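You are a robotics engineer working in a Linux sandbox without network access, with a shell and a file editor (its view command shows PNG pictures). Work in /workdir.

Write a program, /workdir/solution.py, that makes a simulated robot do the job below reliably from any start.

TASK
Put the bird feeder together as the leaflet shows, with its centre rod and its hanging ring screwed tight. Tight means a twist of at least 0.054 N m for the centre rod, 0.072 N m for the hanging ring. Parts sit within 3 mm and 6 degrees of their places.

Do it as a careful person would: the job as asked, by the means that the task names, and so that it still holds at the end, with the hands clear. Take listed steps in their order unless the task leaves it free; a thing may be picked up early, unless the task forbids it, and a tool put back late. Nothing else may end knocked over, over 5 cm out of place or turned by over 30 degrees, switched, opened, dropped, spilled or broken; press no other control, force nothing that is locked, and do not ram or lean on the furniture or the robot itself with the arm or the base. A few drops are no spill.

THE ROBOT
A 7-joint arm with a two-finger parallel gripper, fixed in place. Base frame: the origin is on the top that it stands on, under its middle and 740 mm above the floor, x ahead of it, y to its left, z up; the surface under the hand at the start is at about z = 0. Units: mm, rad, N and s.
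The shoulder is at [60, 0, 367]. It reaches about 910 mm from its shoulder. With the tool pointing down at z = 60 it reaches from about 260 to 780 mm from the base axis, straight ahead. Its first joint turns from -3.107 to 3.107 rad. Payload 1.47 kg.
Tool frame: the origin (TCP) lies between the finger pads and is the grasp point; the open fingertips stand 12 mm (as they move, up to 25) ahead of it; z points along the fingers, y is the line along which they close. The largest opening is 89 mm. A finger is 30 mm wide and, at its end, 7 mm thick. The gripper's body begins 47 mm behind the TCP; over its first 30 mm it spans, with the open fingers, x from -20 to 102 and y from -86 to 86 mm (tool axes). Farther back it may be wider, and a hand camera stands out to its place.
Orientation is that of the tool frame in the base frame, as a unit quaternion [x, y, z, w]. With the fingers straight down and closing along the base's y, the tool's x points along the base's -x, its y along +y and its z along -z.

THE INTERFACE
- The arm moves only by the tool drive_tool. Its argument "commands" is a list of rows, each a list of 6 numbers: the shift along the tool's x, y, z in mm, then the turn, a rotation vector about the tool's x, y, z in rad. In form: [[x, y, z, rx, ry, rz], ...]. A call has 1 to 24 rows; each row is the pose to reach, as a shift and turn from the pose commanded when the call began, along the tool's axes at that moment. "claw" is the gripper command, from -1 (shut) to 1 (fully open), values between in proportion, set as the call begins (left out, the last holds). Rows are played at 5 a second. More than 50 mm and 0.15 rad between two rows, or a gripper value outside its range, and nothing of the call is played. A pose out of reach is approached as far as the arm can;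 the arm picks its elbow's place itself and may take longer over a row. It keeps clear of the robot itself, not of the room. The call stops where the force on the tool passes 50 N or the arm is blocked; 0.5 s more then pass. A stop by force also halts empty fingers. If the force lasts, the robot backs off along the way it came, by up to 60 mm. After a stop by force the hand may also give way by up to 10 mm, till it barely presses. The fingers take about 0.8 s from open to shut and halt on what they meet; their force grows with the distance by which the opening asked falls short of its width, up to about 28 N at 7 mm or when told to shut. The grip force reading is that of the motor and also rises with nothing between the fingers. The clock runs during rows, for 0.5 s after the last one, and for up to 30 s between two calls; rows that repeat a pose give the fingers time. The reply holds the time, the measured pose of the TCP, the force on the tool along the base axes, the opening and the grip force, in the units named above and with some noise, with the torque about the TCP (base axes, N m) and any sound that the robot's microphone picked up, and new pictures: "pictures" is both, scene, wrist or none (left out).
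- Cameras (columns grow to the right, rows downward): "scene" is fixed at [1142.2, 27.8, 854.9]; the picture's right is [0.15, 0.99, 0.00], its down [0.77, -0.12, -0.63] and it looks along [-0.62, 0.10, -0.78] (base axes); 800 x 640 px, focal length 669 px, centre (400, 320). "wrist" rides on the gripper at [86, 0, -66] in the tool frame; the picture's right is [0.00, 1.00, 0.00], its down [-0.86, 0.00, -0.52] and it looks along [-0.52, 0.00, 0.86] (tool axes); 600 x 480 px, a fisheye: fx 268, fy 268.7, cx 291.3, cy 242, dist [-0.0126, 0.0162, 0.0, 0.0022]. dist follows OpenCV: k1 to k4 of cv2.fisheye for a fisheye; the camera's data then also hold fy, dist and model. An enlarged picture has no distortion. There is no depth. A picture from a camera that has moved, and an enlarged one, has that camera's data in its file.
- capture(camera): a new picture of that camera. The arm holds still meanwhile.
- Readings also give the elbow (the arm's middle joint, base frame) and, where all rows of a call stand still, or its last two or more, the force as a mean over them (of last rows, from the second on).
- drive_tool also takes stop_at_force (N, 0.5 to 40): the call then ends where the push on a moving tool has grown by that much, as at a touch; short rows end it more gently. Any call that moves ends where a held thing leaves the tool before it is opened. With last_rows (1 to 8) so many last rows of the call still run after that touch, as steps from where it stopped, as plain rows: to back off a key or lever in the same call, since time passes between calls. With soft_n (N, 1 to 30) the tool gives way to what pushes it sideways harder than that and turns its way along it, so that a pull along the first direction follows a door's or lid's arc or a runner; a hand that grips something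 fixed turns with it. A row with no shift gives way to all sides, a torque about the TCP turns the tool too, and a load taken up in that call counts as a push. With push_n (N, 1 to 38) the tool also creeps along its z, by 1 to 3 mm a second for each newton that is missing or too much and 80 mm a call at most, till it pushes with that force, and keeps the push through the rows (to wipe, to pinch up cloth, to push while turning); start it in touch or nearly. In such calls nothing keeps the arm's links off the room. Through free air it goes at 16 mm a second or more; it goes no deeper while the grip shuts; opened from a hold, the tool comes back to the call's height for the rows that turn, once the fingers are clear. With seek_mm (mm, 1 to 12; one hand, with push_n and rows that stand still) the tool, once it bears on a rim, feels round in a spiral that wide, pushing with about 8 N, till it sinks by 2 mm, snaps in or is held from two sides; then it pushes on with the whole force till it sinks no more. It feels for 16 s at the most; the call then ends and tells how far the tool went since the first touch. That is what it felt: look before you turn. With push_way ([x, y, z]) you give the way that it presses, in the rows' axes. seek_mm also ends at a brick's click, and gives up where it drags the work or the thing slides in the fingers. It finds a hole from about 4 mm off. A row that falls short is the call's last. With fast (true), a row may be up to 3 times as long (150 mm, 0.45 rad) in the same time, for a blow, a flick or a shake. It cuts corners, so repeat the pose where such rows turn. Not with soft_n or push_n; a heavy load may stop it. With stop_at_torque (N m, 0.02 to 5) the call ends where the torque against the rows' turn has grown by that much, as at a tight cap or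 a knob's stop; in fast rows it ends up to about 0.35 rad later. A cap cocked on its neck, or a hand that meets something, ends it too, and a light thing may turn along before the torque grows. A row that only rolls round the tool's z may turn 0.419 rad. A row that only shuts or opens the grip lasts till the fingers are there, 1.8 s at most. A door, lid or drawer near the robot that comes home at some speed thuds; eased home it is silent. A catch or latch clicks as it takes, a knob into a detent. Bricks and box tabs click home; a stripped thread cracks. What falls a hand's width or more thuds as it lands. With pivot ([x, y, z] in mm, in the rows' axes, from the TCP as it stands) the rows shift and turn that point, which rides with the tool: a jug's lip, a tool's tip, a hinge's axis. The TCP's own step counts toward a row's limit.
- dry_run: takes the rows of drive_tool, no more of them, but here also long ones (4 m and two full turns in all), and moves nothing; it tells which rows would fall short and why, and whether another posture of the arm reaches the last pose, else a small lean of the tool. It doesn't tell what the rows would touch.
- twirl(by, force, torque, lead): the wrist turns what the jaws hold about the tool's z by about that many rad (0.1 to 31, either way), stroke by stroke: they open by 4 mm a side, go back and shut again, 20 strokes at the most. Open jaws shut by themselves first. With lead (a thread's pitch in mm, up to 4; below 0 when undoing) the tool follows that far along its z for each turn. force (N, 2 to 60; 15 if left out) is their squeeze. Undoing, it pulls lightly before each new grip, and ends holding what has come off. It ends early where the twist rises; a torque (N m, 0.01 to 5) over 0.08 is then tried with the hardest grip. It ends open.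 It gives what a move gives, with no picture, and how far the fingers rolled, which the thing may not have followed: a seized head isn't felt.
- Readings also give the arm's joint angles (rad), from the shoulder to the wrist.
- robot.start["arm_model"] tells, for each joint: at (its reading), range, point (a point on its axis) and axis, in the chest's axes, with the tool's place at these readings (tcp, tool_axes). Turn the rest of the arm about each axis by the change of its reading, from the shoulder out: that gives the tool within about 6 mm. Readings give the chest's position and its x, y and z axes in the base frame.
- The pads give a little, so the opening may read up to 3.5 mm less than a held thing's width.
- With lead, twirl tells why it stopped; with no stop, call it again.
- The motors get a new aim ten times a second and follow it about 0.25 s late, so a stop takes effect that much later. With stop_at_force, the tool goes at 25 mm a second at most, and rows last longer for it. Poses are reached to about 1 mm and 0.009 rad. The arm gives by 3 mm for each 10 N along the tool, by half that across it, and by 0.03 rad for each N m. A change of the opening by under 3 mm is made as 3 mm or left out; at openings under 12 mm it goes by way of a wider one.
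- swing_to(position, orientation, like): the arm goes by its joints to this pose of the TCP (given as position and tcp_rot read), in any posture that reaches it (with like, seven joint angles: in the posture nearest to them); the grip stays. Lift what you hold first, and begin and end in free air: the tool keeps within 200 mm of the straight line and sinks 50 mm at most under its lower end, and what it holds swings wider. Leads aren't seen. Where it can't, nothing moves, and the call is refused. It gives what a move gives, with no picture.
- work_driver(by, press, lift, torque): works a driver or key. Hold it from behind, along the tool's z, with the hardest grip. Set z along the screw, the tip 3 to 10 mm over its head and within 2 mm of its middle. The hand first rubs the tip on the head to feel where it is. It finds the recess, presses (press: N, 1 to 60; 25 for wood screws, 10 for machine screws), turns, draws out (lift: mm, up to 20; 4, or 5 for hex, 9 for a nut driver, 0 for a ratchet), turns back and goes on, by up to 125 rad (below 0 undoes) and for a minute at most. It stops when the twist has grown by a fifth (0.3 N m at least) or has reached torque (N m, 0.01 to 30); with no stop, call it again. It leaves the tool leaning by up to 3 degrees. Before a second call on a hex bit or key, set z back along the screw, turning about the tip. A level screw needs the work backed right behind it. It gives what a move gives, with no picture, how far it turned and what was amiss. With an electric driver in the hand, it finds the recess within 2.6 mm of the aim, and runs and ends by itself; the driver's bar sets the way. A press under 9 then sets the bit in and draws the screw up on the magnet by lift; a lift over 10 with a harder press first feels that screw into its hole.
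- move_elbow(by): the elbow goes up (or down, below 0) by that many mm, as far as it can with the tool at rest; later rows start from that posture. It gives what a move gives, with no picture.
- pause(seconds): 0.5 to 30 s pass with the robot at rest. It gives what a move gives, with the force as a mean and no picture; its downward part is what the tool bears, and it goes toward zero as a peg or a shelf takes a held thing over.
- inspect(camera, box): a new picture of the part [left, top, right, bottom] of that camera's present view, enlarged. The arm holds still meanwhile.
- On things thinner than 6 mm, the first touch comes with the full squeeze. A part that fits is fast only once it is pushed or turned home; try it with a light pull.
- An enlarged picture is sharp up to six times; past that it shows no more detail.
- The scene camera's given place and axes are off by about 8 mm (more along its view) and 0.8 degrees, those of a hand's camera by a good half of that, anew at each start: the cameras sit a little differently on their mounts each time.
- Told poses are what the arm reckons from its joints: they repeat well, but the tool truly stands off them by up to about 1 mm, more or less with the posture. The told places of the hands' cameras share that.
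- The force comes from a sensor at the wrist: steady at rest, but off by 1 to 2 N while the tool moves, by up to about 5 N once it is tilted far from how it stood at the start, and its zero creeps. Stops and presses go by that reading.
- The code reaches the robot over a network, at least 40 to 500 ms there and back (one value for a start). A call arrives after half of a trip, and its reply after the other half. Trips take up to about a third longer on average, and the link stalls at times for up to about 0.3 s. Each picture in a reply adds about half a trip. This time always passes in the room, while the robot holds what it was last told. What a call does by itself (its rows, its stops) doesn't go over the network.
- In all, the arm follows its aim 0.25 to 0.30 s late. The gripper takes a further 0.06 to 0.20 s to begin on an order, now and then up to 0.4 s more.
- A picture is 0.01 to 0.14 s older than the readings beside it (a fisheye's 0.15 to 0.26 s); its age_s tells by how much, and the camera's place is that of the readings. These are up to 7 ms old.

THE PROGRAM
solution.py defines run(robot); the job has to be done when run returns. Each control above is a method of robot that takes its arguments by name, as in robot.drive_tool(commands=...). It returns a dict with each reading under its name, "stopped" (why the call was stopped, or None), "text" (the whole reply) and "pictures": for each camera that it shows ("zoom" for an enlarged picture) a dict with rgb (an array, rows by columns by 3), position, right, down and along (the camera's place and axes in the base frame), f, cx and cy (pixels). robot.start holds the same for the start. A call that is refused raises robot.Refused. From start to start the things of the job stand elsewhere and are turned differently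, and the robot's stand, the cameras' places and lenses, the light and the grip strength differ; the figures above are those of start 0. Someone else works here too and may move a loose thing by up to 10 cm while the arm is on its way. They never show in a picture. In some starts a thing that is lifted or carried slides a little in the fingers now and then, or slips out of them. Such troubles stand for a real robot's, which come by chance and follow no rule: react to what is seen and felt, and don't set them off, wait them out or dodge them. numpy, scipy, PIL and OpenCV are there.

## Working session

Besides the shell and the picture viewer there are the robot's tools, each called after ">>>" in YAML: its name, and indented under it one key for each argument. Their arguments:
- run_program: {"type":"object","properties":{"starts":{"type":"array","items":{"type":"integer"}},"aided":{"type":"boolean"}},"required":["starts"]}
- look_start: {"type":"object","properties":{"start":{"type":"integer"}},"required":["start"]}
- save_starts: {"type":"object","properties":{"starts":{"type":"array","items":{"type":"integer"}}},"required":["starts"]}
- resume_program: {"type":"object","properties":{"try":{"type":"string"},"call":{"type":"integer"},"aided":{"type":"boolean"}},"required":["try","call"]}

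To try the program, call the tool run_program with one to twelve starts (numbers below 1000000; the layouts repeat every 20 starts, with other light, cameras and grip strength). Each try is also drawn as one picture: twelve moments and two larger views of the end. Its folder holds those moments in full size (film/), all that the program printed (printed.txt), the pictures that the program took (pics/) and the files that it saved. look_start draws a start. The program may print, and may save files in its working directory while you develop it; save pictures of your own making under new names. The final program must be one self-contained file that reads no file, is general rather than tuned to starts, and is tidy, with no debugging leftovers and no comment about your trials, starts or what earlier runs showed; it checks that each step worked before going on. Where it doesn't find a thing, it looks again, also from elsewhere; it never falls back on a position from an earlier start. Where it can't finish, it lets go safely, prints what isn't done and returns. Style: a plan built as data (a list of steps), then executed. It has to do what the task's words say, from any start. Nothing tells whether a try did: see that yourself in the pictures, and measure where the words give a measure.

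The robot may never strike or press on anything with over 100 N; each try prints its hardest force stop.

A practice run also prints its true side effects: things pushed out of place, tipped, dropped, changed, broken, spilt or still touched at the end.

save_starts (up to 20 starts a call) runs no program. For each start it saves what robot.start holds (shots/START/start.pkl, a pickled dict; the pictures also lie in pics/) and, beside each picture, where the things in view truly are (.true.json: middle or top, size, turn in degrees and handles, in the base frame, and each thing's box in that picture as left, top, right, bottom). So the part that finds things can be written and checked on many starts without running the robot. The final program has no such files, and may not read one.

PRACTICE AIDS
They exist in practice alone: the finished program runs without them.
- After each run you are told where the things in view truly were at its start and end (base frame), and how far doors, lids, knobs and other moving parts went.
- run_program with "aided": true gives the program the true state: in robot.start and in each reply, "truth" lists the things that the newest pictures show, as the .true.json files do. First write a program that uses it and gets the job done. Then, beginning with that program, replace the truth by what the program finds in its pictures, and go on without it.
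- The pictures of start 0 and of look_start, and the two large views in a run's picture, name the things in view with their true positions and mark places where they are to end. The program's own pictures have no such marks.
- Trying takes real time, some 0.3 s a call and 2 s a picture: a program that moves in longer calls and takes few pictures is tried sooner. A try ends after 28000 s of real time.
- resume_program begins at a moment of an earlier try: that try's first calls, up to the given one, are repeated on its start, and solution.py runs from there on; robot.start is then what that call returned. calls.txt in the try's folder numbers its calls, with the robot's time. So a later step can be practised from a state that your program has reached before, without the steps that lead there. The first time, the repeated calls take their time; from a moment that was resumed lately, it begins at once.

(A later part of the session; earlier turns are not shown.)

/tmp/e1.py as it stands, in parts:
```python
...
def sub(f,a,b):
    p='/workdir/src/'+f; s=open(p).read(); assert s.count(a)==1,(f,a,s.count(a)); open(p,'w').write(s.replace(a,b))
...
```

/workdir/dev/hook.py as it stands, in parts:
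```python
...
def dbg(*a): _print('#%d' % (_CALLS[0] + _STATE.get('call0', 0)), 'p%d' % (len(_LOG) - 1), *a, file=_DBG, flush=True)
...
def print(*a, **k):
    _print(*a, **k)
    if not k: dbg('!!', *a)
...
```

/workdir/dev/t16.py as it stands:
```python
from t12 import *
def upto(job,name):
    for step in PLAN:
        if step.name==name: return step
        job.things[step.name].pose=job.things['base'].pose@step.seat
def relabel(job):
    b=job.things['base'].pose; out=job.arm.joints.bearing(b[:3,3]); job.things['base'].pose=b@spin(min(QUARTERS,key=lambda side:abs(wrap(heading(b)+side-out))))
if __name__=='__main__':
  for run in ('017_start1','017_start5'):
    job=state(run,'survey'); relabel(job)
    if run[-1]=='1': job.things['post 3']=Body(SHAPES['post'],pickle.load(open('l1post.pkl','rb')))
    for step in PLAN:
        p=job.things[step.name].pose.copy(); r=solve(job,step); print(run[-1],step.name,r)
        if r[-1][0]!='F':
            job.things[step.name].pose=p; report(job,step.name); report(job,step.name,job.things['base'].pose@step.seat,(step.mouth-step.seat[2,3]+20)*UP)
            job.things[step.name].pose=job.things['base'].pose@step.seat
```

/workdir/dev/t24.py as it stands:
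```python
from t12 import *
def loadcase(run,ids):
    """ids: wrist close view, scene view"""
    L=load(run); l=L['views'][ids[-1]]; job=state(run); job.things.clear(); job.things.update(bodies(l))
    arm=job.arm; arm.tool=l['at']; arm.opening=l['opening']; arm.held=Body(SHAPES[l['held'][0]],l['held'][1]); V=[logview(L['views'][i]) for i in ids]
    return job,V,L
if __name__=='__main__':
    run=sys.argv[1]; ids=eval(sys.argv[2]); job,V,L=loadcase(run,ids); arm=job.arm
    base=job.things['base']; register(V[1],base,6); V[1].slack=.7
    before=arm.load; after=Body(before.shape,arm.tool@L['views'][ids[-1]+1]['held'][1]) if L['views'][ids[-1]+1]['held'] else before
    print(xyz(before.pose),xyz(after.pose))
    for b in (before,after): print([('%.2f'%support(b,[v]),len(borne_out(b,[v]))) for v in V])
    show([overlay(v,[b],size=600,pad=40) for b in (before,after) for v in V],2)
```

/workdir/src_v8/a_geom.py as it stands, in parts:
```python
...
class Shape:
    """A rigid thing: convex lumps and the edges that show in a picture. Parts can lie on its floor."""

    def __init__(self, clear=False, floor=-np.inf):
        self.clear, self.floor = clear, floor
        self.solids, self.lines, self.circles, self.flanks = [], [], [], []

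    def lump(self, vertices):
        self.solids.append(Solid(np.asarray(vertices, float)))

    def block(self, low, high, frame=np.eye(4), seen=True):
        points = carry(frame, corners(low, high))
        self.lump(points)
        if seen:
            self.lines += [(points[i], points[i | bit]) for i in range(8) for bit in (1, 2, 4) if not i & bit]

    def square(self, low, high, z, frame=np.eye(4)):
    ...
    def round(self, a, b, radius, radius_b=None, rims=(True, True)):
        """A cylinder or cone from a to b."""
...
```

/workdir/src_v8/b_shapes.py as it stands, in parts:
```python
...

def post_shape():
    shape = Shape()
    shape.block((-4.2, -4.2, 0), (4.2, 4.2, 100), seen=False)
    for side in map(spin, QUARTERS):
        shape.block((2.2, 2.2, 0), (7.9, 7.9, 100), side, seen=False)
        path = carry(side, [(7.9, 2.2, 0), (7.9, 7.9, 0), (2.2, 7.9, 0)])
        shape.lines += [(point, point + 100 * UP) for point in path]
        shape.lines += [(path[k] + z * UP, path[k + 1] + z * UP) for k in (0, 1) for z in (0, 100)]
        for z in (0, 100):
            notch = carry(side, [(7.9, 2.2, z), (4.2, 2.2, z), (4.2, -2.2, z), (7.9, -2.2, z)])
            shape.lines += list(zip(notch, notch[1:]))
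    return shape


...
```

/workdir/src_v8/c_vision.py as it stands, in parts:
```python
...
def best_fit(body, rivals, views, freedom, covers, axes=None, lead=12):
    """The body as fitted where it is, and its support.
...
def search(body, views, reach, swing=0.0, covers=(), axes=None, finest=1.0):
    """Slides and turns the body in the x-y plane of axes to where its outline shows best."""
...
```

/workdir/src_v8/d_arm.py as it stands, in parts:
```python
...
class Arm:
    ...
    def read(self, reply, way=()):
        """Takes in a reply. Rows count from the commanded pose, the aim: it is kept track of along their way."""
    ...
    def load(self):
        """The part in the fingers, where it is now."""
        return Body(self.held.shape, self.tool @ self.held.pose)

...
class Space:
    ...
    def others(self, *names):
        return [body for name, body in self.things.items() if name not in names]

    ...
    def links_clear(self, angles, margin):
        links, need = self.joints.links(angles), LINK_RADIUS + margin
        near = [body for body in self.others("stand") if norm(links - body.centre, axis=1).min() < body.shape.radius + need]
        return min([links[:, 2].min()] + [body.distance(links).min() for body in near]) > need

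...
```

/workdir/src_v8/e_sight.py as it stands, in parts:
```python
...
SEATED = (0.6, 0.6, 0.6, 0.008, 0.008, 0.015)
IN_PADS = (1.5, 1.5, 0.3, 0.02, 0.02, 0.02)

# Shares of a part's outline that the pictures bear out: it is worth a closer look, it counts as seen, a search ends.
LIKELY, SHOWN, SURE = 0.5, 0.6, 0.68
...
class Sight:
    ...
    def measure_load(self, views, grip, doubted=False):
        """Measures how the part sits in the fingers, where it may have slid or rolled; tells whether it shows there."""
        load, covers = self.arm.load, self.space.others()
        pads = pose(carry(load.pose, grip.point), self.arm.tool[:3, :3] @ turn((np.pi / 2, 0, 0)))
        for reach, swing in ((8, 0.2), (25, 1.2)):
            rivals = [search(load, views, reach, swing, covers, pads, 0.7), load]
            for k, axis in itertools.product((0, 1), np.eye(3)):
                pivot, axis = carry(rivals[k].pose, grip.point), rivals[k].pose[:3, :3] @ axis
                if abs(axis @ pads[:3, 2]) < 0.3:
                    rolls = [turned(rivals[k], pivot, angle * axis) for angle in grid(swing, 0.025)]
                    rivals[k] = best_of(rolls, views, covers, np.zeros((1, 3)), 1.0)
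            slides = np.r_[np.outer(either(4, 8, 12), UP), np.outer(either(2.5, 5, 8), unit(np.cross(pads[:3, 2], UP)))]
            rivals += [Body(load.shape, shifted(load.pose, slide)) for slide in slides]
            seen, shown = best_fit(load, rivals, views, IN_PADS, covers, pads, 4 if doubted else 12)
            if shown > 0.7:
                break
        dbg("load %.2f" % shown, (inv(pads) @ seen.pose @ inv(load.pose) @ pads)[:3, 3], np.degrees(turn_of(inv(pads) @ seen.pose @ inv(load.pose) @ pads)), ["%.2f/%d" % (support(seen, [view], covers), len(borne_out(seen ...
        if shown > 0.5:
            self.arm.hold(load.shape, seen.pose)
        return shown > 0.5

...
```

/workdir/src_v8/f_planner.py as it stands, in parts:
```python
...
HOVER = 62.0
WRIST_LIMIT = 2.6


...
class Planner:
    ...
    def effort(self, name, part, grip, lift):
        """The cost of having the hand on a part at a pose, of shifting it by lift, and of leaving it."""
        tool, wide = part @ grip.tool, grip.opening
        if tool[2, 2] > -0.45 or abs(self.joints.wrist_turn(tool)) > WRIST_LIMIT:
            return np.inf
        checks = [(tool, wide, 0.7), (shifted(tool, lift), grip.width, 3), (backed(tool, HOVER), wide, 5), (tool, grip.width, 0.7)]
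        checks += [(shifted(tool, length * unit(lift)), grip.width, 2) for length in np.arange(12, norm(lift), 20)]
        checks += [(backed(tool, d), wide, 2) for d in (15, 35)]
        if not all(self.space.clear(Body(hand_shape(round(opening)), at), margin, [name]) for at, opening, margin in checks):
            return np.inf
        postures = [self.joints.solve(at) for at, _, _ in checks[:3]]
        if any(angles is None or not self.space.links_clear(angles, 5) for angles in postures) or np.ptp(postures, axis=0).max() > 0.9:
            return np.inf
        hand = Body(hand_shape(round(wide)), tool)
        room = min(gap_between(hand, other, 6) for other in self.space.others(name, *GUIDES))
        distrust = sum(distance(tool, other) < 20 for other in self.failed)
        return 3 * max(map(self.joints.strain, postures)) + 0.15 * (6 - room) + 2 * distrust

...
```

```bash
cd /workdir/runs; awk '/== pane 4/{f=1} /== perch 2/{f=0} f' 029_start141/dbg.log | grep -v merits | cut -c1-170 | head -90; echo; awk '/== perch 4/{f=1} /== frame/{f=0} f' 029_start141/dbg.log | grep -v merits| cut -c1-150 | head -50
```

```text
#364 p89 !! == pane 4 call 364 real 1583
#364 p89 plan perch 1 final grip 4 [431.22 228.2   55.9  -44.89]
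#369 p90 confirm perch 1 0.97 [ 0.81 -0.28  0.04 -0.05]
#372 p90 gap 12.0 [-0.2 -0.8 -0.4]
#378 p92 follow base 0.67 [-0.54 -0.44 -0.11 -0.14]
#379 p93 side view 0.78 [0.9  0.7  1.52] [-0.31 -0.42 -0.99]
#379 p93 load 0.92 [ 0.36 -0.42  0.11] [-0.74 -0.05  0.27] ['0.87/160', '1.00/123']
#381 p93 lower [ 0.41  0.04 13.32] [-0.4 -0.9 -0.5]
#383 p93 lower [ 0.98 -0.11 13.63] [-0.1 -1.   0.1]
#385 p93 lower [ 1.22 -0.63 12.95] [ 1.9 -0.7 -1.1]
#387 p93 lower [-0.22  0.2  14.12] [-0.4 -0.8 -0.3]
#389 p93 lower [ 0.83 -0.51 14.02] [ 0.  -1.2 -0.1]
#391 p93 lower [ 1.09  1.26 13.62] [-0.5 -0.9 -0.3]
#393 p93 lower [-0.84  0.43 13.81] [-0.4 -0.9 -0.2]
#395 p93 lower [-1.18 -0.68 13.7 ] [-0.5 -0.7 -0.5]
#397 p93 lower [ 0.62 -2.05 13.21] [-0.6 -0.7 -0.4]
#399 p93 lower [ 1.65 -1.71 12.95] [-0.3 -0.8 -0.7]
#401 p93 lower [ 1.68 -0.86 12.61] [-0.3 -0.8 -0.4]
#403 p93 lower [ 1.53  0.56 12.11] [-0.4 -1.1 -0.6]
#405 p93 lower [-1.38  2.97 -7.1 ] [-3.3  2.   3.1]
#405 p93 !! perch 1: nothing bears the part in its place
#411 p95 follow base 0.66 [-0.39 -0.17 -0.27  0.25]
#412 p96 side view 0.76 [1.09 0.69 1.34] [-0.26  0.79 -0.25]
#412 p96 load 0.75 [ 0.01 -2.45  0.13] [-7.69  0.14 -0.35] ['0.83/130', '0.67/121']
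#412 p96 replan (False, 'rack')
#417 p98 follow rack 0.67 [ 1.   -0.52  0.03 -0.01]
#418 p99 side view 0.86 [0.96 1.1  0.76] [-0.33 -3.09  1.38]
#418 p99 load 0.79 [-0.22  0.65 -0.04] [-1.62 -0.   -0.44] ['0.85/125', '0.67/66']
#420 p99 lower [0.26 0.04 0.31] [-0.3 -0.5 -0.5]
#425 p101 follow rack 0.71 [-0.2   0.41 -0.47  0.15]
#425 p101 above perch 1 0.35 [-0.05  0.08  0.64] 0.35 2.4
#425 p101 !! perch 1: the part does not show in its place
#431 p103 follow rack 0.71 [ 0.23  0.05  0.89 -0.2 ]
#431 p103 above perch 1 0.43 [ 0.4  -0.15  0.05] 0.44 5.9
#431 p103   loose 0.18 [448.19 238.04   4.   138.16   0.  ] True
#431 p103   loose 0.43 [433.19 235.65   4.   138.42   0.  ] True
#431 p103   loose 0.16 [452.95 171.74   4.    68.22   0.  ] True
#431 p103   loose 0.56 [456.86 256.23  12.01 -41.48  78.36] False
#431 p103   loose 0.16 [ 491.78  204.26    3.57 -166.81   72.81] True
#431 p103   loose 0.21 [431.89 205.67  10.52  76.07  99.33] True
#431 p103 spot perch 1 0.51 [428.26 224.24   4.3  135.15   0.51]
#437 p105 follow rack 0.76 [ 0.39 -0.5   0.77  0.02]
#437 p105 above perch 1 0.36 [ 0.03  0.23 -0.15] 0.29 12.6
#437 p105   loose 0.17 [444.76 238.01   4.   138.29   0.  ] True
#437 p105   loose 0.17 [427.71 253.27   4.   138.41   0.  ] True
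#437 p105   loose 0.23 [461.56 190.47   2.06  94.02  21.52] True
#437 p105   loose 0.35 [455.42 255.     8.81 -41.52  93.81] True
#437 p105   loose 0.20 [ 486.73  204.57    8.59 -166.99   70.42] True
#437 p105   loose 0.15 [420.39 223.34   7.64  29.77  88.89] True
#437 p105 spot perch 1 0.51 [428.26 224.24   4.3  135.15   0.51]
#443 p107 follow base 0.76 [ 0.3   0.58  0.22 -0.04]
#443 p107 above perch 1 0.34 [ 0.02  0.25 -0.05] 0.33 4.1
#443 p107   loose 0.17 [ 494.08  218.55    4.   -179.09    0.  ] True
#443 p107   loose 0.24 [474.08 194.75   4.   125.35   0.  ] True
#443 p107   loose 0.16 [ 624.81 -102.58    0.     44.89    0.  ] True
#443 p107   loose 0.19 [431.6  208.14   4.81  66.66  88.49] True
#443 p107   loose 0.25 [ 497.39  202.57   11.04 -155.77   98.98] True
#443 p107   loose 0.17 [485.57 208.9    8.41 -71.55  93.37] True
#443 p107 spot perch 1 0.51 [428.26 224.24   4.3  135.15   0.51]
#449 p109 follow tray 0.97 [ 1.12 -1.82  0.43 -0.09]
#449 p109 above perch 1 0.00 [0. 0. 0.] 0.00 2.0
#449 p109   loose 0.18 [ 826.21 -101.09    4.     44.25    0.  ] True
#449 p109   loose 0.20 [ 638.05 -110.79    4.     45.06    0.  ] True
#449 p109   loose 0.20 [657.13 -90.85   4.    45.     0.  ] True
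#449 p109   loose 0.08 [701.84 -62.62  14.97 -99.14 105.41] True
#449 p109   loose 0.18 [ 834.75 -142.48   -1.7  -136.47   74.68] True
#449 p109   loose 0.13 [666.44 -56.11   7.63  16.76  97.97] True
#449 p109 spot perch 1 0.51 [428.26 224.24   4.3  135.15   0.51]
#449 p109 plan perch 1 final grip 4 [432.03 228.68  56.19 -44.85]
#454 p110 confirm perch 1 0.42 [0.47 0.11 0.   3.55]
#454 p110 !! perch 1: the part is not where it was seen
#460 p112 follow rack 0.73 [ 0.57 -1.54  1.27 -0.05]
#460 p112 above perch 1 0.46 [ 0.39 -0.16 -0.26] 0.45 2.1
#460 p112   loose 0.36 [453.42 241.76  -0.93 149.98  24.34] True
#460 p112   loose 0.25 [452.01 185.35   4.    60.92   0.  ] True
#460 p112   loose 0.18 [480.23 247.74   4.    71.61   0.  ] True
#460 p112   loose 0.83 [454.23 253.73   5.93 -41.65  58.91] True
#460 p112 spot perch 1 0.83 [454.23 253.73   5.93 -41.65  58.91]
#469 p115 study perch 1 0.93 [454.38 253.92   6.75 -41.52  60.4 ] [442.29 240.25  17.13] True
#469 p115 study perch 1 0.40 [455.3  254.41  13.43 139.26  93.16] [441.81 238.36  12.27] True
#469 p115 plan perch 1 base grip 36 [467.02 225.9   41.19  48.46]
#473 p116 confirm perch 1 0.92 [ 0.34  0.16 -0.05 -0.04]
#476 p116 gap 6.0 [-0.4 -0.5 -0.4]
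#483 p118 follow base 0.47 [-0.46 -0.75 -0.02 -0.03]
#484 p119 side view 0.77 [1.39 0.96 1.29] [-0.22 -0.64 -0.35]
#484 p119 load 0.92 [-0.9   0.18  0.5 ] [ 0.03  0.25 -0.41] ['0.85/162', '0.98/164']
#486 p119 lower [0.07 0.11 0.09] [-0.6 -0.8 -0.4]
#491 p121 follow base 0.62 [-0.24  0.21 -0.19  0.25]
#491 p121 above perch 1 0.98 [ 0.04 -0.38  0.23] 0.60 1.7
#491 p121 !! == perch 1 call 491 real 2132

#638 p160 !! == perch 4 call 638 real 2643
#638 p160 plan frame final grip 27 [ 874.72 -139.7    45.14  -14.88]
#642 p161 confirm frame 0.99 [-0.74  1.02  0.46 -0.04]
#645 p161 gap 21.2 [-0.4 -0.3  0.3]
#651 p163 follow base 0.95 [-0.21 -0.1   0.41  0.  ]
#652 p164 side view 0.76 [0.28 1.05 1.41] [-0.29  1.87  1.91]
#652 p164 load 0.96 [ 0.23 -0.32  0.07] [ 0.31 -0.17 -0.07] ['0.96/322', '0.96/287']
#656 p164 lower [1.07 0.05 6.84] [-1.  -0.3  0.9]
#658 p164 lower [1.12 0.21 6.95] [-0.5 -0.1  1.2]
#660 p164 lower [ 0.42 -0.05  5.35] [ 0.2 -0.4  0.2]
#662 p164 lower [ 0.07 -0.35  5.54] [0.7 0.  0.6]
#664 p164 lower [ 0.73 -0.53  5.34] [-0.8  0.3  1. ]
#666 p164 lower [0.95 0.1  5.84] [-0.6 -0.2  0.8]
#668 p164 lower [-0.56  0.48  5.84] [ 0.8 -0.4  0.9]
#670 p164 lower [-0.31 -0.49  5.85] [1.8 0.9 0.5]
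#672 p164 lower [-0.3  -0.54  5.74] [0.  1.8 1. ]
#674 p164 lower [-0.07 -0.52  5.25] [-2.7  2.3  2.3]
#676 p164 lower [ 0.09 -0.58  5.04] [-3.4  1.   2.2]
#678 p164 lower [ 0.46 -0.33  5.72] [-4.5  0.6  1.3]
#680 p164 lower [0.46 0.08 6.44] [-3.2 -2.2  0.3]
#682 p164 lower [0.01 0.55 5.94] [-1.1 -0.7  0.8]
#684 p164 lower [-0.08  0.01  5.05] [ 0.3 -0.5  0.4]
#684 p164 !! frame: the part does not go in
#691 p166 follow base 0.94 [-0.3  -0.04  0.34  0.37]
#692 p167 side view 0.77 [-0.03  0.46  2.17] [-0.58  1.88 -0.81]
#692 p167 load 0.95 [-0.16 -0.42 -0.07] [ 4.69 -3.98  1.48] ['0.95/321', '0.94/286']
#692 p167 replan (True, 'base')
#696 p169 follow base 0.93 [-0.14 -0.69  0.22  0.23]
#697 p170 side view 0.78 [0.66 0.41 2.1 ] [-0.81  3.9   1.92]
#697 p170 load 0.94 [-0.02 -0.01  0.04] [ 0.05 -0.16  0.03] ['0.94/336', '0.95/294']
#701 p170 lower [0.51 0.24 0.78] [-0.6 -0.3  0.3]
#706 p172 follow base 0.95 [-0.19  0.33  0.64 -0.18]
#706 p172 above frame 0.99 [ 0.57 -0.23  0.64] 0.99 0.7
```

```bash
cd /workdir/runs; awk '/== perch 1/{f=1} /== perch 2/{f=0} f' 029_start148/dbg.log | grep -v merits | cut -c1-170 | head -100
```

```text
#337 p83 !! == perch 1 call 337 real 1475
#346 p86 study perch 2 0.95 [209.11  91.04   2.98 130.26  84.37] [225.05 104.55   5.05] True
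#346 p86 study perch 2 0.95 [209.06  90.99   3.   -49.75  84.44] [225.01 104.5    5.03] True
#346 p86 plan perch 2 None grip 37 [210.45 128.9   29.3   40.19]
#350 p87 confirm perch 2 0.96 [ 0.26  0.57 -0.12 -0.2 ]
#353 p87 gap 6.0 [ 0.1 -0.8  1.2]
#359 p89 load 0.72 [-0.28  4.83  0.27] [-2.78 -2.78  0.  ] ['0.61/129', '0.87/100']
#359 p89 replan (False, 'rack')
#360 p89 swing refused [389.39 223.86 119.08  40.92 134.83] [ 0.64  0.16 -0.09  2.68  2.67  0.5  -2.84]
#361 p89 swing refused [389.39 223.86  69.08  40.92 134.83] [ 0.65  0.36 -0.12  2.64  2.73  0.66 -2.91]
#361 p89 !! perch 2: there is no clear way for the arm
#361 p89 swing refused [389.39 223.86  69.08  40.92 134.83] [ 0.65  0.36 -0.12  2.64  2.73  0.66 -2.91]
#361 p89 swing refused [389.39 223.86 119.08  40.92 134.83] [ 0.64  0.16 -0.09  2.68  2.67  0.5  -2.84]
#361 p89 !! perch 2: there is no clear way for the arm
#361 p89 swing refused [389.39 223.86  69.08  40.92 134.83] [ 0.65  0.36 -0.12  2.64  2.73  0.66 -2.91]
#361 p89 swing refused [389.39 223.86 119.08  40.92 134.83] [ 0.64  0.16 -0.09  2.68  2.67  0.5  -2.84]
#361 p89 !! perch 2: there is no clear way for the arm
#361 p89 replan (False, 'rack')
#361 p89 swing refused [389.39 223.86  69.08  40.92 134.83] [ 0.65  0.36 -0.12  2.64  2.73  0.66 -2.91]
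#361 p89 swing refused [389.39 223.86 119.08  40.92 134.83] [ 0.64  0.16 -0.09  2.68  2.67  0.5  -2.84]
#361 p89 !! perch 2: there is no clear way for the arm
#361 p89 swing refused [389.39 223.86  69.08  40.92 134.83] [ 0.65  0.36 -0.12  2.64  2.73  0.66 -2.91]
#361 p89 swing refused [389.39 223.86 119.08  40.92 134.83] [ 0.64  0.16 -0.09  2.68  2.67  0.5  -2.84]
#361 p89 !! perch 2: there is no clear way for the arm
#361 p89 swing refused [389.39 223.86  69.08  40.92 134.83] [ 0.65  0.36 -0.12  2.64  2.73  0.66 -2.91]
#361 p89 swing refused [389.39 223.86 119.08  40.92 134.83] [ 0.64  0.16 -0.09  2.68  2.67  0.5  -2.84]
#361 p89 !! perch 2: there is no clear way for the arm
#367 p89 !! perch 2: the part was set down
#373 p91 follow base 0.72 [-1.27  0.71  0.02  0.07]
#373 p91 follow rack 0.67 [0.9  0.9  0.05 0.18]
#373 p91 above perch 2 0.20 [-0.19 -0.09 -0.04] 0.19 2.2
#373 p91   loose 0.48 [569.75 211.18  -7.81  24.55   8.38] True
#373 p91   loose 0.22 [565.48 231.99   2.13 173.73  26.31] False
#373 p91   loose 0.16 [531.98 226.13   0.   106.95   0.  ] True
#373 p91   loose 0.85 [557.44 231.84  -0.07  24.66  81.54] True
#373 p91 spot perch 2 0.85 [557.44 231.84  -0.07  24.66  81.54]
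#382 p94 study perch 2 0.94 [558.06 231.91   2.76  24.73  83.69] [566.8  212.95   5.07] True
#382 p94 study perch 2 0.95 [ 558.07  231.93    2.84 -155.26   83.73] [566.81 212.97   5.13] True
#382 p94 plan perch 2 rack grip 36 [594.07 220.74  29.48 114.71]
#387 p95 confirm perch 2 0.84 [ 0.18  0.19 -0.05 -0.02]
#390 p95 gap 0.0 [ 0.5 -0.8  0.7]
#393 p95 !! perch 2: the fingers did not close on the part
#402 p98 study perch 2 0.27 [534.13 251.34  10.77  16.75  69.62] [535.86 231.73  18.08] False
#402 p98 study perch 2 0.21 [ 521.01  276.19   13.56 -162.32  103.46] [527.77 256.92   8.68] True
#402 p98 study perch 2 0.37 [518.18 268.22   4.53  40.27  85.17] [531.54 252.11   6.3 ] True
#402 p98 study perch 2 0.19 [ 512.11  232.01    3.14 -107.91   78.24] [492.21 237.17   7.42] True
#402 p98 study perch 2 0.17 [572.41 170.63   0.    27.98   0.  ] [572.41 170.63  21.  ] True
#402 p98 study perch 2 0.14 [575.37 195.86   0.   153.7    0.  ] [575.37 195.86  21.  ] True
#402 p98 study perch 2 0.17 [ 526.15  211.68   15.43 -171.18   94.36] [523.34 232.43  13.84] True
#402 p98 study perch 2 0.17 [523.32 266.83  19.72   7.22 109.92] [526.34 247.32  12.56] True
#402 p98 study perch 2 0.26 [538.07 241.34  10.59  19.29  42.3 ] [534.67 227.62  26.12] False
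#402 p98 study perch 2 0.17 [516.63 223.1   19.39  10.53  96.26] [512.74 243.61  17.1 ] True
#402 p98 study perch 2 0.24 [524.93 257.21  13.04  26.36  74.69] [530.03 237.61  18.58] False
#402 p98 study perch 2 0.16 [523.33 266.12  14.1   -3.47  86.22] [521.4  245.26  15.48] True
#402 p98 !! perch 2: the part is not where it was seen
#408 p100 follow base 0.74 [0.15 0.22 0.07 0.05]
#408 p100 follow rack 0.72 [ 1.07  0.26  1.09 -0.14]
#408 p100 above perch 2 0.18 [-0.18 -0.14  0.17] 0.19 2.0
#408 p100   loose 0.43 [630.08 178.1    0.    25.5    0.  ] True
#408 p100   loose 0.15 [647.35 226.77   0.    96.81   0.  ] True
#408 p100   loose 0.14 [605.79 142.27   0.    95.89   0.  ] True
#408 p100   loose 0.85 [619.7  201.71   0.73  25.64  76.68] True
#408 p100 spot perch 2 0.85 [619.7  201.71   0.73  25.64  76.68]
#417 p103 study perch 2 0.96 [619.45 201.79   2.69  25.59  83.66] [628.47 182.97   5.01] True
#417 p103 study perch 2 0.97 [ 619.46  201.8     2.7  -154.4    83.69] [628.48 182.98   5.01] True
#417 p103 plan perch 2 rack grip 36 [655.64 191.19  29.33 115.52]
#421 p104 confirm perch 2 0.84 [ 0.06  0.46 -0.01 -0.11]
#424 p104 gap 6.0 [ 0.3 -0.4  0.8]
#431 p106 follow rack 0.82 [ 0.31 -0.34  0.03  0.  ]
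#432 p107 side view 0.85 [ 0.25 -0.07  3.25] [ 1.81 -1.19 -2.49]
#432 p107 load 0.97 [-0.33  0.08  0.08] [ 0.11 -0.18 -1.4 ] ['0.97/155', '0.97/104']
#434 p107 lower [-0.17 -0.22  4.99] [ 0.  -0.6  0.9]
#436 p107 lower [-0.23 -0.73  5.23] [ 0.1 -0.7  1. ]
#438 p107 lower [0.42 0.13 0.13] [ 0.2 -1.   0.7]
#443 p109 follow rack 0.68 [-0.23 -0.26 -0.21 -0.09]
#443 p109 above perch 2 0.93 [-0.5  -0.13  0.43] 0.53 12.6
#443 p109 plan perch 2 final grip 3 [433.2  228.02  56.33 134.56]
#447 p110 confirm perch 2 0.98 [0.62 0.3  0.   0.1 ]
#450 p110 gap 12.0 [-0.1 -1.2  0.8]
#457 p112 follow base 0.66 [ 1.81 -0.19 -0.04  0.01]
#458 p113 side view 0.73 [0.16 0.52 4.84] [ 5.82  1.99 -0.92]
#458 p113 load 0.95 [-0.22  0.19 -0.74] [ 0.68 -0.76  0.77] ['0.94/130', '0.98/56']
#460 p113 lower [-0.05 -0.26 13.36] [ 0.2 -0.8  1.4]
#462 p113 lower [ 0.16 -0.32  0.17] [-0.1 -0.8  1.5]
#467 p115 follow base 0.67 [-0.06  0.31  0.12 -0.12]
#467 p115 above perch 2 0.98 [0.44 0.33 0.74] 0.96 1.4
```

```bash
cd /workdir/runs; grep -h '!! [a-z].*: ' 02[5689]_*/dbg.log | sed 's/.*!! //; s/ [0-9]:/:/' | sort | uniq -c | sort -rn; echo; grep -h -i 'refus' 029_start148/calls.log | cut -c1-420 | head -3; echo; grep -H 'swing refused' 02[5689]_*/dbg.log | sed 's/.dbg.log:.*refused//' | sort | uniq -c | cut -c1-150
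```

```text
     54 perch: no grip is in reach
     10 perch: the part is not where it was seen
      6 perch: there is no clear way for the arm
      5 post: no grip is in reach
      4 pane: the part slipped out of the fingers
      3 washer: the fingers did not close on the part
      3 post: the part does not go in
      3 perch: the fingers did not close on the part
      2 roof: the part is not where it was seen
      2 roof: the fingers did not close on the part
      2 frame: the part is not where it was seen
      2 frame: the part does not go in
      2 cone: there is no clear way for the arm
      2 cone: the part is not where it was seen
      1 washer: the part slipped out of the fingers
      1 washer: no grip is in reach
      1 rod: the part is not where it was seen
      1 rod: nothing bears the part in its place
      1 ring: the part is not where it was seen
      1 ring: the fingers did not close on the part
      1 post: the part is not where it was seen
      1 perch: the part was set down
      1 perch: the part does not show in its place
      1 perch: nothing bears the part in its place
      1 pane: the part does not go in
      1 pane: the arm stopped on its way: the held thing left the tool; the commanded pose is now the measured one
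      1 frame: the fingers did not close on the part


      1 025_start34 [551.82 103.44 352.43  44.9  136.07] [ 0.4   0.79 -0.05  0.89 -0.31  2.15 -0.52]
      3 025_start41 [582.81  33.13 352.47 -47.83 136.01] [-0.21  0.71  0.08  1.05  0.45  1.98  0.75]
      2 025_start41 [582.81  33.13 422.47 -47.83 136.01] [-0.22  0.78  0.09  0.74  0.5   2.19  0.87]
      6 025_start41 [615.5   -2.87 292.83 -47.83 136.01] [-0.25  0.96  0.09  0.79  0.41  2.01  0.71]
      2 025_start44 [555.57  34.74 353.59  11.93 141.94] [ 0.11  0.76 -0.01  0.88 -0.07  2.16 -0.13]
      2 025_start46 [599.08  27.15 352.35 -51.67 136.18] [-0.23  0.75  0.09  0.99  0.48  1.96  0.81]
      1 026_start61 [584.53  38.06 351.74 -45.73 135.93] [-0.2   0.74  0.08  1.    0.44  2.    0.74]
      1 026_start68 [560.69   6.03 292.51 -31.54 136.01] [-0.17  0.78  0.04  1.07  0.28  1.99  0.44]
      1 026_start68 [560.69   6.03 352.51 -31.54 136.01] [-0.17  0.79  0.05  0.89  0.3   2.16  0.5 ]
      1 026_start71 [455.29  -5.72 155.36 -59.2  150.29] [-0.18  0.08  0.02  2.88 -0.39 -0.35  1.22]
      1 026_start71 [489.8   -2.16 204.56 -59.2  150.29] [ 0.31 -0.06 -0.15  2.71  0.97 -0.04  0.15]
      1 026_start71 [566.85  55.33 353.08   7.4  142.1 ] [ 0.11  0.87 -0.    0.69 -0.01  2.24 -0.02]
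      1 026_start77 [572.67  15.22 293.35   0.37 135.97] [0.02 1.12 0.   0.46 0.01 2.33 0.02]
      1 026_start79 [589.91   2.48 352.25 -47.8  136.02] [-0.25  0.79  0.08  0.91  0.43  2.05  0.73]
      1 028_start120 [561.8   44.92 292.42   3.79 135.97] [0.08 0.96 0.   0.75 0.02 2.2  0.02]
      1 028_start121 [584.4   34.04 352.14 -46.62 135.83] [-0.21  0.73  0.08  1.01  0.45  2.    0.74]
      1 028_start128 [562.29   6.33 292.41 -32.61 136.07] [-0.17  0.78  0.05  1.08  0.29  1.98  0.46]
      1 028_start128 [562.29   6.33 352.41 -32.61 136.07] [-0.18  0.79  0.05  0.9   0.32  2.15  0.52]
      1 028_start131 [567.43  52.24 351.99 -34.42 135.94] [-0.12  0.76  0.06  0.95  0.37  2.09  0.61]
      1 028_start134 [552.57 104.38 353.4   45.05 135.9 ] [ 0.4   0.8  -0.05  0.88 -0.32  2.16 -0.52]
      1 029_start128 [561.47   7.38 292.57 -32.01 135.7 ] [-0.17  0.78  0.05  1.07  0.29  2.    0.45]
      1 029_start128 [561.47   7.38 352.57 -32.01 135.7 ] [-0.18  0.8   0.05  0.88  0.31  2.16  0.51]
      1 029_start141 [585.04  36.64 352.7  -47.06 135.94] [-0.2   0.73  0.08  1.02  0.45  1.99  0.75]
      1 029_start143 [575.95 114.57 352.8   57.79 136.12] [ 0.46  0.81 -0.08  0.86 -0.41  2.08 -0.7 ]
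      6 029_start148 [389.39 223.86  69.08  40.92 134.83] [ 0.65  0.36 -0.12  2.64  2.73  0.66 -2.91]
      6 029_start148 [389.39 223.86 119.08  40.92 134.83] [ 0.64  0.16 -0.09  2.68  2.67  0.5  -2.84]
      1 029_start148 [562.34  10.42 293.34  -3.02 142.2 ] [0.   0.77 0.01 1.04 0.03 1.99 0.06]
      1 029_start148 [562.34  10.42 353.34  -3.02 142.2 ] [-0.    0.8   0.01  0.81  0.04  2.19  0.07]
```

```bash
cd /workdir/dev; cat > t81.py <<'E'
# per insertion: load change and number of pokes
import re,glob,sys,collections,numpy as np
np.set_printoptions(precision=2,suppress=True,linewidth=200)
rows=[]
def arr(s): return np.array(s.split(),float)
for f in sorted(glob.glob('/workdir/runs/02[5689]_*/dbg.log')):
    cur=None
    for l in open(f):
        m=re.search(r'plan (\w+)( \d)? (\w+) grip (\d+)',l)
        if m: name,final,grip=m[1],m[3],int(m[4]); tot=np.zeros(6); k=0
        m=re.search(r' load ([\d.]+) \[(.*?)\] \[(.*?)\]',l)
        if m:
            tot=tot+np.r_[arr(m[2]),arr(m[3])]; k+=1
            cur=dict(run=f.split('/')[-2],name=name,final=final,grip=grip,tot=tot,n=0,k=k,ok=False); rows.append(cur)
        m=re.search(r' lower \[(.*?)\]',l)
        if m and cur: cur['n']+=1; cur['h']=arr(m[1])[2]
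import pickle; pickle.dump(rows,open('/tmp/rows.pkl','wb'))
for name in ('rod','cone','post','pane','perch','frame','roof','washer','ring'):
    R=[r for r in rows if r['name']==name and r['n'] and r['final']=='final']
    n=np.array([r['n'] for r in R]); T=np.array([r['tot'] for r in R if r['k']==1])
    print(name,len(R),'pokes hist',np.bincount(np.minimum(n,15))[1:],'mean',T.mean(0),'sd',T.std(0))
for r in rows:
    if r['name'] in('post','perch','pane','frame') and r['n']>3: print(r['run'],r['name'],r['final'],r['grip'],r['k'],r['n'],r['tot'],round(r['h'],1))
E
python3 t81.py
```

```text
rod 48 pokes hist [45  1  0  1  0  0  0  0  0  1] mean [-0.37  0.02  0.   -0.05  0.03 -0.11] sd [0.69 0.71 0.26 0.14 0.36 0.32]
cone 47 pokes hist [44  1  0  0  1  0  1] mean [-0.13  0.32 -0.07 -0.07  0.07  0.01] sd [0.49 0.69 0.24 0.24 0.22 0.48]
post 191 pokes hist [179   4   3   1   1   0   0   0   0   0   0   0   0   0   3] mean [-0.59  0.62 -0.06  0.08  0.27 -0.04] sd [0.51 0.55 0.24 0.25 0.95 0.18]
pane 190 pokes hist [188   0   0   0   0   0   0   0   0   0   1   0   0   0   1] mean [-0.07 -0.03 -0.08  0.02  0.03  0.21] sd [0.87 0.96 0.29 0.2  0.41 0.53]
perch 184 pokes hist [138  13  13  15   0   0   1   1   0   0   0   0   1   1   1] mean [ 0.2  -0.5  -0.04 -0.07  0.07  0.31] sd [0.33 0.56 0.28 1.02 0.41 0.43]
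frame 47 pokes hist [44  1  0  0  0  0  0  0  0  0  0  0  0  0  2] mean [ 0.17 -0.04 -0.04 -0.07  0.03  0.07] sd [0.23 0.25 0.15 0.36 0.86 0.13]
roof 45 pokes hist [45] mean [ 0.22 -0.08 -0.01 -0.06 -0.01 -0.03] sd [0.31 0.99 0.16 0.29 0.41 0.16]
washer 45 pokes hist [45] mean [-0.92  0.64 -0.1   0.27  0.07 -0.76] sd [0.53 0.64 0.19 0.82 0.41 0.58]
ring 45 pokes hist [41  2  2] mean [ 0.12 -0.22 -0.03 -0.11  0.13 -0.78] sd [0.8  0.98 0.41 0.65 0.65 0.98]
025_start21 perch final 19 1 4 [ 0.73 -0.33  0.26 -0.63 -0.53  0.15] -0.1
025_start31 perch final 3 1 4 [-0.55  0.44 -0.1  -0.8   0.14  0.97] -0.0
025_start46 perch final 4 1 4 [-0.06  0.08 -0.46  0.09 -0.47  0.19] 0.4
025_start49 pane final 6 1 15 [-0.5   1.32 -0.68  0.21 -0.09  2.57] 92.5
025_start49 perch final 3 1 4 [-0.3   0.02  0.32  0.42  0.79  0.93] -0.1
025_start51 perch final 3 1 15 [ 0.01 -0.48  0.57 -0.48  0.29  0.53] 0.2
025_start52 pane final 3 1 11 [ 1.51 -2.34  0.15 -0.13 -0.58  1.56] 4.6
025_start58 perch final 3 1 4 [-0.49 -0.21 -0.79  0.45  0.    0.68] -0.3
026_start60 perch final 6 1 4 [-0.46  0.11 -0.11  0.53  0.46  0.93] -0.0
026_start70 perch final 4 1 4 [-0.3  -0.39  0.02 -0.23  0.26 -0.2 ] 0.5
026_start76 perch final 5 1 4 [ 0.1  -0.85 -0.23  1.23  0.53  0.26] 0.8
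028_start120 perch final 3 1 8 [-0.05  0.12 -0.2   0.08  0.61  0.25] 0.1
028_start130 post final 0 1 15 [-0.4   0.44 -0.54  0.42  2.52  0.12] 16.9
028_start131 perch final 3 1 14 [-0.23  0.19 -0.71  0.83 -0.27  0.84] -0.8
028_start134 frame final 49 1 17 [-0.16  0.08  0.1  -0.24  0.21  0.02] 8.1
028_start136 perch final 3 2 4 [ 0.05  0.39 -0.24 -3.71  0.69 -0.27] -0.1
028_start136 perch final 5 1 7 [-0.46  0.84 -0.43 -0.34  0.18  0.09] -0.7
028_start139 post final 0 1 5 [-0.5   0.68  0.15  0.02  2.21 -0.02] -0.4
028_start139 perch final 3 1 4 [ 0.72 -0.3   0.01 -0.31 -0.6   0.94] 0.3
028_start96 perch final 5 1 4 [ 0.44 -1.22  0.15  0.79 -0.25  0.57] 0.7
029_start120 post final 0 1 15 [-0.42  0.07 -0.19  0.04  1.99 -0.15] 17.5
029_start120 post final 0 2 15 [-0.31 -0.34 -0.17 -0.16  2.33  1.28] 17.3
029_start128 perch final 19 1 4 [ 0.31 -0.93  0.09 -0.03 -0.34  0.14] 0.3
029_start140 perch final 3 1 4 [ 0.19 -0.39 -0.11  1.15  0.23  0.51] 0.2
029_start140 perch final 6 1 4 [-0.4  -0.01 -0.17 -0.72 -0.32  0.85] 0.2
029_start141 post final 0 1 4 [ 0.41 -0.94  0.17 -0.02  2.45  0.16] 3.1
029_start141 perch final 4 1 13 [ 0.36 -0.42  0.11 -0.74 -0.05  0.27] -7.1
029_start141 frame final 27 1 15 [ 0.23 -0.32  0.07  0.31 -0.17 -0.07] 5.0
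029_start152 perch final 19 1 4 [ 0.36 -0.46  0.08 -0.16 -0.2   0.19] -0.4
```

```bash
cd /workdir/dev; cat t53.py; cat > t82.py <<'E'
import re,glob,numpy as np,collections
C=collections.defaultdict(list)
for f in sorted(glob.glob('/workdir/runs/02[5689]_*/calls.log')):
    for l in open(f):
        m=re.search(r' q \[(.*?)\]',l)
        if m:
            q=np.array(m[1].split(),float)
            if abs(q[4])>1.5 and ("'claw'" in l): C[f.split('/')[-2]].append((l.split()[0],q[4],q[5],q[6]))
for k,v in C.items(): print(k,len(v),max(v,key=lambda x:abs(x[1])))
E
python3 t82.py
```

```text
# replay measure_load; print where it differs from the logged result
from t27 import *
import t27,tools
_L={}
def cached(run):
    if run not in _L: _L.clear(); _L[run]=tools.load(run)
    return _L[run]
import t24,t12
t27.load=t24.load=t12.load=cached
for run in sys.argv[2:]:
  lines=open(f'/workdir/runs/{run}/dbg.log').read().split('\n'); n=0
  for i,name,g,first,l in cases(run):
    if kind_of(name) not in sys.argv[1].split(','): continue
    job,V=prepare(run,i); job.sight.measure_load(V,KINDS[kind_of(name)].grips[g]); m=msgs[-1]; n+=1
    old=re.findall(r'\[(.*?)\]',l); o=np.array(old[0].split(),float); a=np.array(old[1].split(),float)
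    if norm(o-m[1])>0.6 or norm(a-m[2])>0.8:
        k=lines.index(l.rstrip('\n')); z=[]
        for x in lines[k+1:]:
            mm=re.search(r'lower \[(.*?)\]',x)
            if mm: z.append(round(float(mm[1].split()[2])))
            elif 'replan' not in x: break
        print(run,i,name,'old',o,a,old[2],'new',m[1],m[2],m[3],'pokes',z,flush=True)
  print(run,n,'cases',flush=True)
025_start31 1 ('397', np.float64(1.71), np.float64(0.34), np.float64(-0.82))
025_start51 1 ('388', np.float64(1.68), np.float64(0.33), np.float64(-0.78))
026_start60 2 ('398', np.float64(1.62), np.float64(0.4), np.float64(-0.98))
026_start68 1 ('493', np.float64(1.58), np.float64(0.43), np.float64(-0.92))
026_start69 2 ('224', np.float64(1.66), np.float64(0.29), np.float64(-2.23))
026_start73 1 ('504', np.float64(1.62), np.float64(0.57), np.float64(0.9))
026_start77 2 ('449', np.float64(1.58), np.float64(0.37), np.float64(-0.93))
028_start120 1 ('371', np.float64(-1.52), np.float64(0.36), np.float64(0.96))
028_start130 1 ('471', np.float64(-1.51), np.float64(0.54), np.float64(2.3))
028_start131 1 ('441', np.float64(1.77), np.float64(0.28), np.float64(-0.88))
028_start137 1 ('385', np.float64(1.61), np.float64(0.37), np.float64(-0.94))
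029_start120 1 ('445', np.float64(1.68), np.float64(0.37), np.float64(-0.97))
029_start140 1 ('375', np.float64(1.62), np.float64(0.37), np.float64(-0.94))
029_start145 1 ('554', np.float64(1.67), np.float64(0.53), np.float64(0.91))
029_start149 1 ('229', np.float64(1.62), np.float64(0.27), np.float64(-2.2))
```

```bash
cd /workdir; cat > /tmp/e20.py <<'E'
exec(open('/tmp/e1.py').read().split("sub('d_arm.py'")[0])
sub('f_planner.py','WRIST_LIMIT = 2.6\n','WRIST_LIMIT, FOREARM_LIMIT = 2.6, 2.3\n')
sub('f_planner.py','''        if any(angles is None or not self.space.links_clear(angles, 5) for angles in postures) or np.ptp(postures, axis=0).max() > 0.9:
            return np.inf
''','''        if any(angles is None or abs(angles[4]) > FOREARM_LIMIT for angles in postures) or np.ptp(postures, axis=0).max() > 0.9:
            return np.inf
        if not all(self.space.links_clear(angles, 5) for angles in postures):
            return np.inf
''')
sub('a_geom.py','''    """A rigid thing: convex lumps and the edges that show in a picture. Parts can lie on its floor."""

    def __init__(self, clear=False, floor=-np.inf):
        self.clear, self.floor = clear, floor
''','''    """A rigid thing: convex lumps and the edges that show in a picture.

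    Parts can lie on its floor. A flat thing lies square against the finger pads.
    """

    def __init__(self, clear=False, flat=False, floor=-np.inf):
        self.clear, self.flat, self.floor = clear, flat, floor
''')
sub('b_shapes.py','''def post_shape():
    shape = Shape()''','''def post_shape():
    shape = Shape(flat=True)''')
sub('e_sight.py','''IN_PADS = (1.5, 1.5, 0.3, 0.02, 0.02, 0.02)
''','''IN_PADS = (1.5, 1.5, 0.3, 0.02, 0.02, 0.02)
ON_PADS = (1.5, 1.5, 0.3, 0.002, 0.002, 0.02)
''')
sub('e_sight.py','''                if abs(axis @ pads[:3, 2]) < 0.3:''','''                if abs(axis @ pads[:3, 2]) < 0.3 and not load.shape.flat:''')
sub('e_sight.py','''best_fit(load, rivals, views, IN_PADS, covers, pads, 4 if doubted else 12)''','''best_fit(load, rivals, views, freedom, covers, pads, 4 if doubted else 12)''')
sub('e_sight.py','''        load, covers = self.arm.load, self.space.others()
''','''        load, covers = self.arm.load, self.space.others()
        freedom = ON_PADS if load.shape.flat else IN_PADS
''')
E
python3 /tmp/e20.py; cd dev; timeout 560 python3 t53.py post 029_start120 028_start130 028_start139 029_start141 029_start145 2>&1 | cut -c1-230 | tail -30
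```

```text
029_start120 35 post 2 old [-0.42  0.07 -0.19] [ 0.04  1.99 -0.15] '0.90/281', '0.97/223' new [-0.8   0.54 -0.31] [-0.    0.03 -0.16] ['0.86/290', '0.96/218'] pokes [15, 15, 15, 15, 15, 15, 15, 15, 15, 15, 17, 15, 15, 17, 18]
029_start120 41 post 2 old [-0.41  0.18  0.05] [ 0.11 -0.89  0.33] '0.82/279', '0.96/224' new [ 0.27 -0.49  0.01] [ 0.07 -0.04  0.46] ['0.82/279', '0.99/222'] pokes [0]
029_start120 47 post 3 old [ 0.31  0.2  -0.13] [0.09 0.94 0.43] '0.84/286', '0.96/182' new [-0.35  0.81  0.05] [-0.05  0.01  0.28] ['0.96/286', '0.96/181'] pokes [0]
029_start120 6 cases
028_start130 41 post 3 old [-0.4   0.44 -0.54] [0.42 2.52 0.12] '0.88/331', '0.95/160' new [-1.3   1.21 -0.68] [-0.01  0.03 -0.13] ['0.92/287', '0.85/143'] pokes [15, 15, 14, 15, 15, 15, 15, 15, 15, 15, 14, 14, 14, 15, 17]
028_start130 44 post 3 old [-0.71  0.25 -0.11] [ 0.59 -1.87  2.12] '0.91/272', '0.83/122' new [-0.38  0.02  0.11] [ 0.09 -0.01  1.43] ['0.76/321', '0.91/125'] pokes [-1]
028_start130 5 cases
028_start139 29 post 1 old [-0.8   0.36 -0.12] [-0.12 -0.86  0.09] '0.89/287', '0.89/220' new [-0.78  0.35 -0.11] [-0.03 -0.03  0.12] ['0.96/286', '0.85/219'] pokes [0]
028_start139 47 post 4 old [-0.5   0.68  0.15] [ 0.02  2.21 -0.02] '0.95/278', '0.86/206' new [-0.84  0.93 -0.01] [-0.04 -0.01 -0.11] ['0.99/287', '0.90/210'] pokes [15, 15, 8, 6, 0]
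028_start139 4 cases
029_start141 29 post 1 old [-1.03  0.76  0.16] [-0.23 -0.87 -0.34] '0.90/280', '0.88/173' new [-1.17  0.88  0.14] [-0.07 -0.03 -0.35] ['0.96/290', '0.84/179'] pokes [-1]
029_start141 59 post 4 old [ 0.41 -0.94  0.17] [-0.02  2.45  0.16] '0.89/286', '0.86/177' new [-0.3  -0.43  0.2 ] [-0.07 -0.01  0.09] ['0.96/292', '0.89/177'] pokes [14, 15, 7, 3]
029_start141 5 cases
029_start145 47 post 4 old [ 0.55 -0.43  0.06] [ 0.5  -1.11  0.1 ] '0.89/280', '0.98/215' new [ 0.26 -0.18  0.1 ] [0.11 0.   0.05] ['0.92/283', '0.97/216'] pokes [0]
029_start145 4 cases
```

```bash
cd /workdir/dev; cat t7.py; cat t19.py | head -60; cat t27.py | head -40
```

```text
from tools import *
import time
# offline planning of a whole job on nominal places
def nominal(s):
    T=truth(s); arm,sp=fake(s); job=Job(FakeRobot(s)); th=job.things
    g=lambda n:[t for t in T if t['name']==n]
    P=lambda t,z:pose((*t['centre'][:2],z),(0,0,rad(t['yaw'])))
    th['base']=Body(SHAPES['base'],P(g('feeder base')[0],0)); th['rack']=Body(SHAPES['rack'],P(g('grooved post')[0],0)); [th.__setitem__(f'{k} {n}',Body(SHAPES[k],th['rack'].pose@h)) for k,H in HOLDERS.items() for n,h in enumerate(H,1)]
    tr=P(g('copper roof')[0],0)@pose((-41,-61,0)); th['tray']=Body(SHAPES['tray'],tr)
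    for kind,p in dict(frame=(-61,-83),roof=(41,61),cone=(71,-88),washer=(-84,19),ring=(-84,101.5)).items(): th[kind]=Body(SHAPES[kind],tr@pose((*p,4)))
    v=View(start(s)['pictures']['scene']); a=heading(th['rack'].pose); b=th['base'].pose; b=b@spin(np.round(wrap(a-heading(b))/(np.pi/2))*np.pi/2)
    th['leaflet']=search(Body(SHAPES['leaflet'],b@pose((0,200,0))),[v],130,.25,finest=3)
    out=job.arm.joints.bearing(b[:3,3]); th['base'].pose=b@spin(min(QUARTERS,key=lambda side:abs(wrap(heading(b)+side-out))))
    return job
def solve(job,step,quiet=False):
    out=[]
    for _ in range(4):
        t=time.time(); m=job.planner.choose(step)
        if m is None: return out+['NONE %.0fs'%(time.time()-t)]
        job.things[step.name].pose=raised(job.planner.frame(m.place)@m.seat,-m.place.drop)
        out.append('%s/g%d%s'%('F' if m.place.final else m.place.guide or ('lie' if lean(m.seat)>.5 else 'spot'),KINDS[kind_of(step.name)].grips.index(m.grip),'(%.0fs)'%(time.time()-t) if time.time()-t>3 else ''))
        if job.is_home(step): return out
    return out+['LOOP']
if __name__=='__main__':
  for s in eval(sys.argv[1]):
    job=nominal(s); print('start',s,*['%s:%s'%(step.name,'>'.join(solve(job,step))) for step in PLAN],flush=True)
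from t16 import *
# Monte-Carlo of displaced parts
run=sys.argv[1]; rng=np.random.default_rng(int(sys.argv[2])); names=sys.argv[3].split(','); N=int(sys.argv[4])
for name in names:
  kind=kind_of(name)
  for tilt in KINDS[kind].tilts:
    out=[]
    for n in range(N):
        job=state(run,'survey'); relabel(job)
        for k,H in HOLDERS.items():
            for j,h in enumerate(H,1): job.things[f'{k} {j}']=Body(SHAPES[k],job.things['rack'].pose@h)
        home=job.things[name].centre
        for _ in range(3000):
            p=home*(1,1,0)+np.r_[rng.uniform(-120,120,2),0]; b=resting(kind,rad(tilt),rng.uniform(0,6.28),p+job.space.floor_at(p)*UP)
            loc=carry(inv(job.things['rack'].pose),b.vertices)
            if loc[:,1].min()>-80 and job.space.clear(Body(b.shape,raised(b.pose,4)),3.5,[name]): break
        else: out.append('noplace'); continue
        step=upto(job,name); job.things[name]=b; c=b.centre; t=time.time(); r=solve(job,step)
        ok=r[-1][0] not in 'NL'
        out.append(('%d'%len(r) if ok else 'X%s(%.0f,%.0f,%.0f)'%('L'*(r[-1][0]=='L'),c[0],c[1],np.degrees(heading(b.pose))))+('[%.0fs]'%(time.time()-t) if time.time()-t>20 else ''))
    print(run[-1],name,tilt,*out,flush=True)
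from t24 import *
import tools,re
msgs=[]; tools.dbg=lambda *a:msgs.append(a)
def cases(run):
    for l in open(f'/workdir/runs/{run}/dbg.log'):
        m=re.search(r'plan (\w+ ?\d?) (\w+) grip (\d+)',l)
        if m: name,g,first=m[1],int(m[3]),True
        m=re.search(r'#(\d+) p(\d+) load',l)
        if m: yield int(m[2]),name,g,first,l; first=False
def prepare(run,i):
    L=load(run); ids=[i-2,i] if L['views'][i-2]['held'] and L['views'][i-2]['call']==L['views'][i]['call']-2 else [i-1,i]
    job,V,L=loadcase(run,ids); guide=min(GUIDES,key=lambda g:norm(job.things[g].centre[:2]-job.arm.load.centre[:2]))
    job.sight.feeder[:]=['base']+[n for n,b in job.things.items() if n not in GUIDES and job.space.bearer(b.centre)=='base']
    if ids[1]-ids[0]==2:
        frame=job.sight.follow(guide,[V[0],logview(L['views'][i-1])]); register(V[1],Body(job.sight.whole(guide).shape,frame),6,job.sight.covers(*job.sight.members(guide))); V[1].slack=.7
    else: V[1].slack=2
    return job,V
if __name__=='__main__':
  run=sys.argv[1]; ims=[]
  for i,name,g,first,l in cases(run):
    if len(sys.argv)>2 and i not in eval(sys.argv[2]): continue
    job,V=prepare(run,i); t=time.time()
    job.sight.measure_load(V,KINDS[kind_of(name)].grips[g]); print(i,name,g,*msgs[-1],'%.0fs'%(time.time()-t),flush=True)
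    ims+=[overlay(v,[job.arm.load],size=400,pad=30) for v in V]
  show(ims[:16],4)
```

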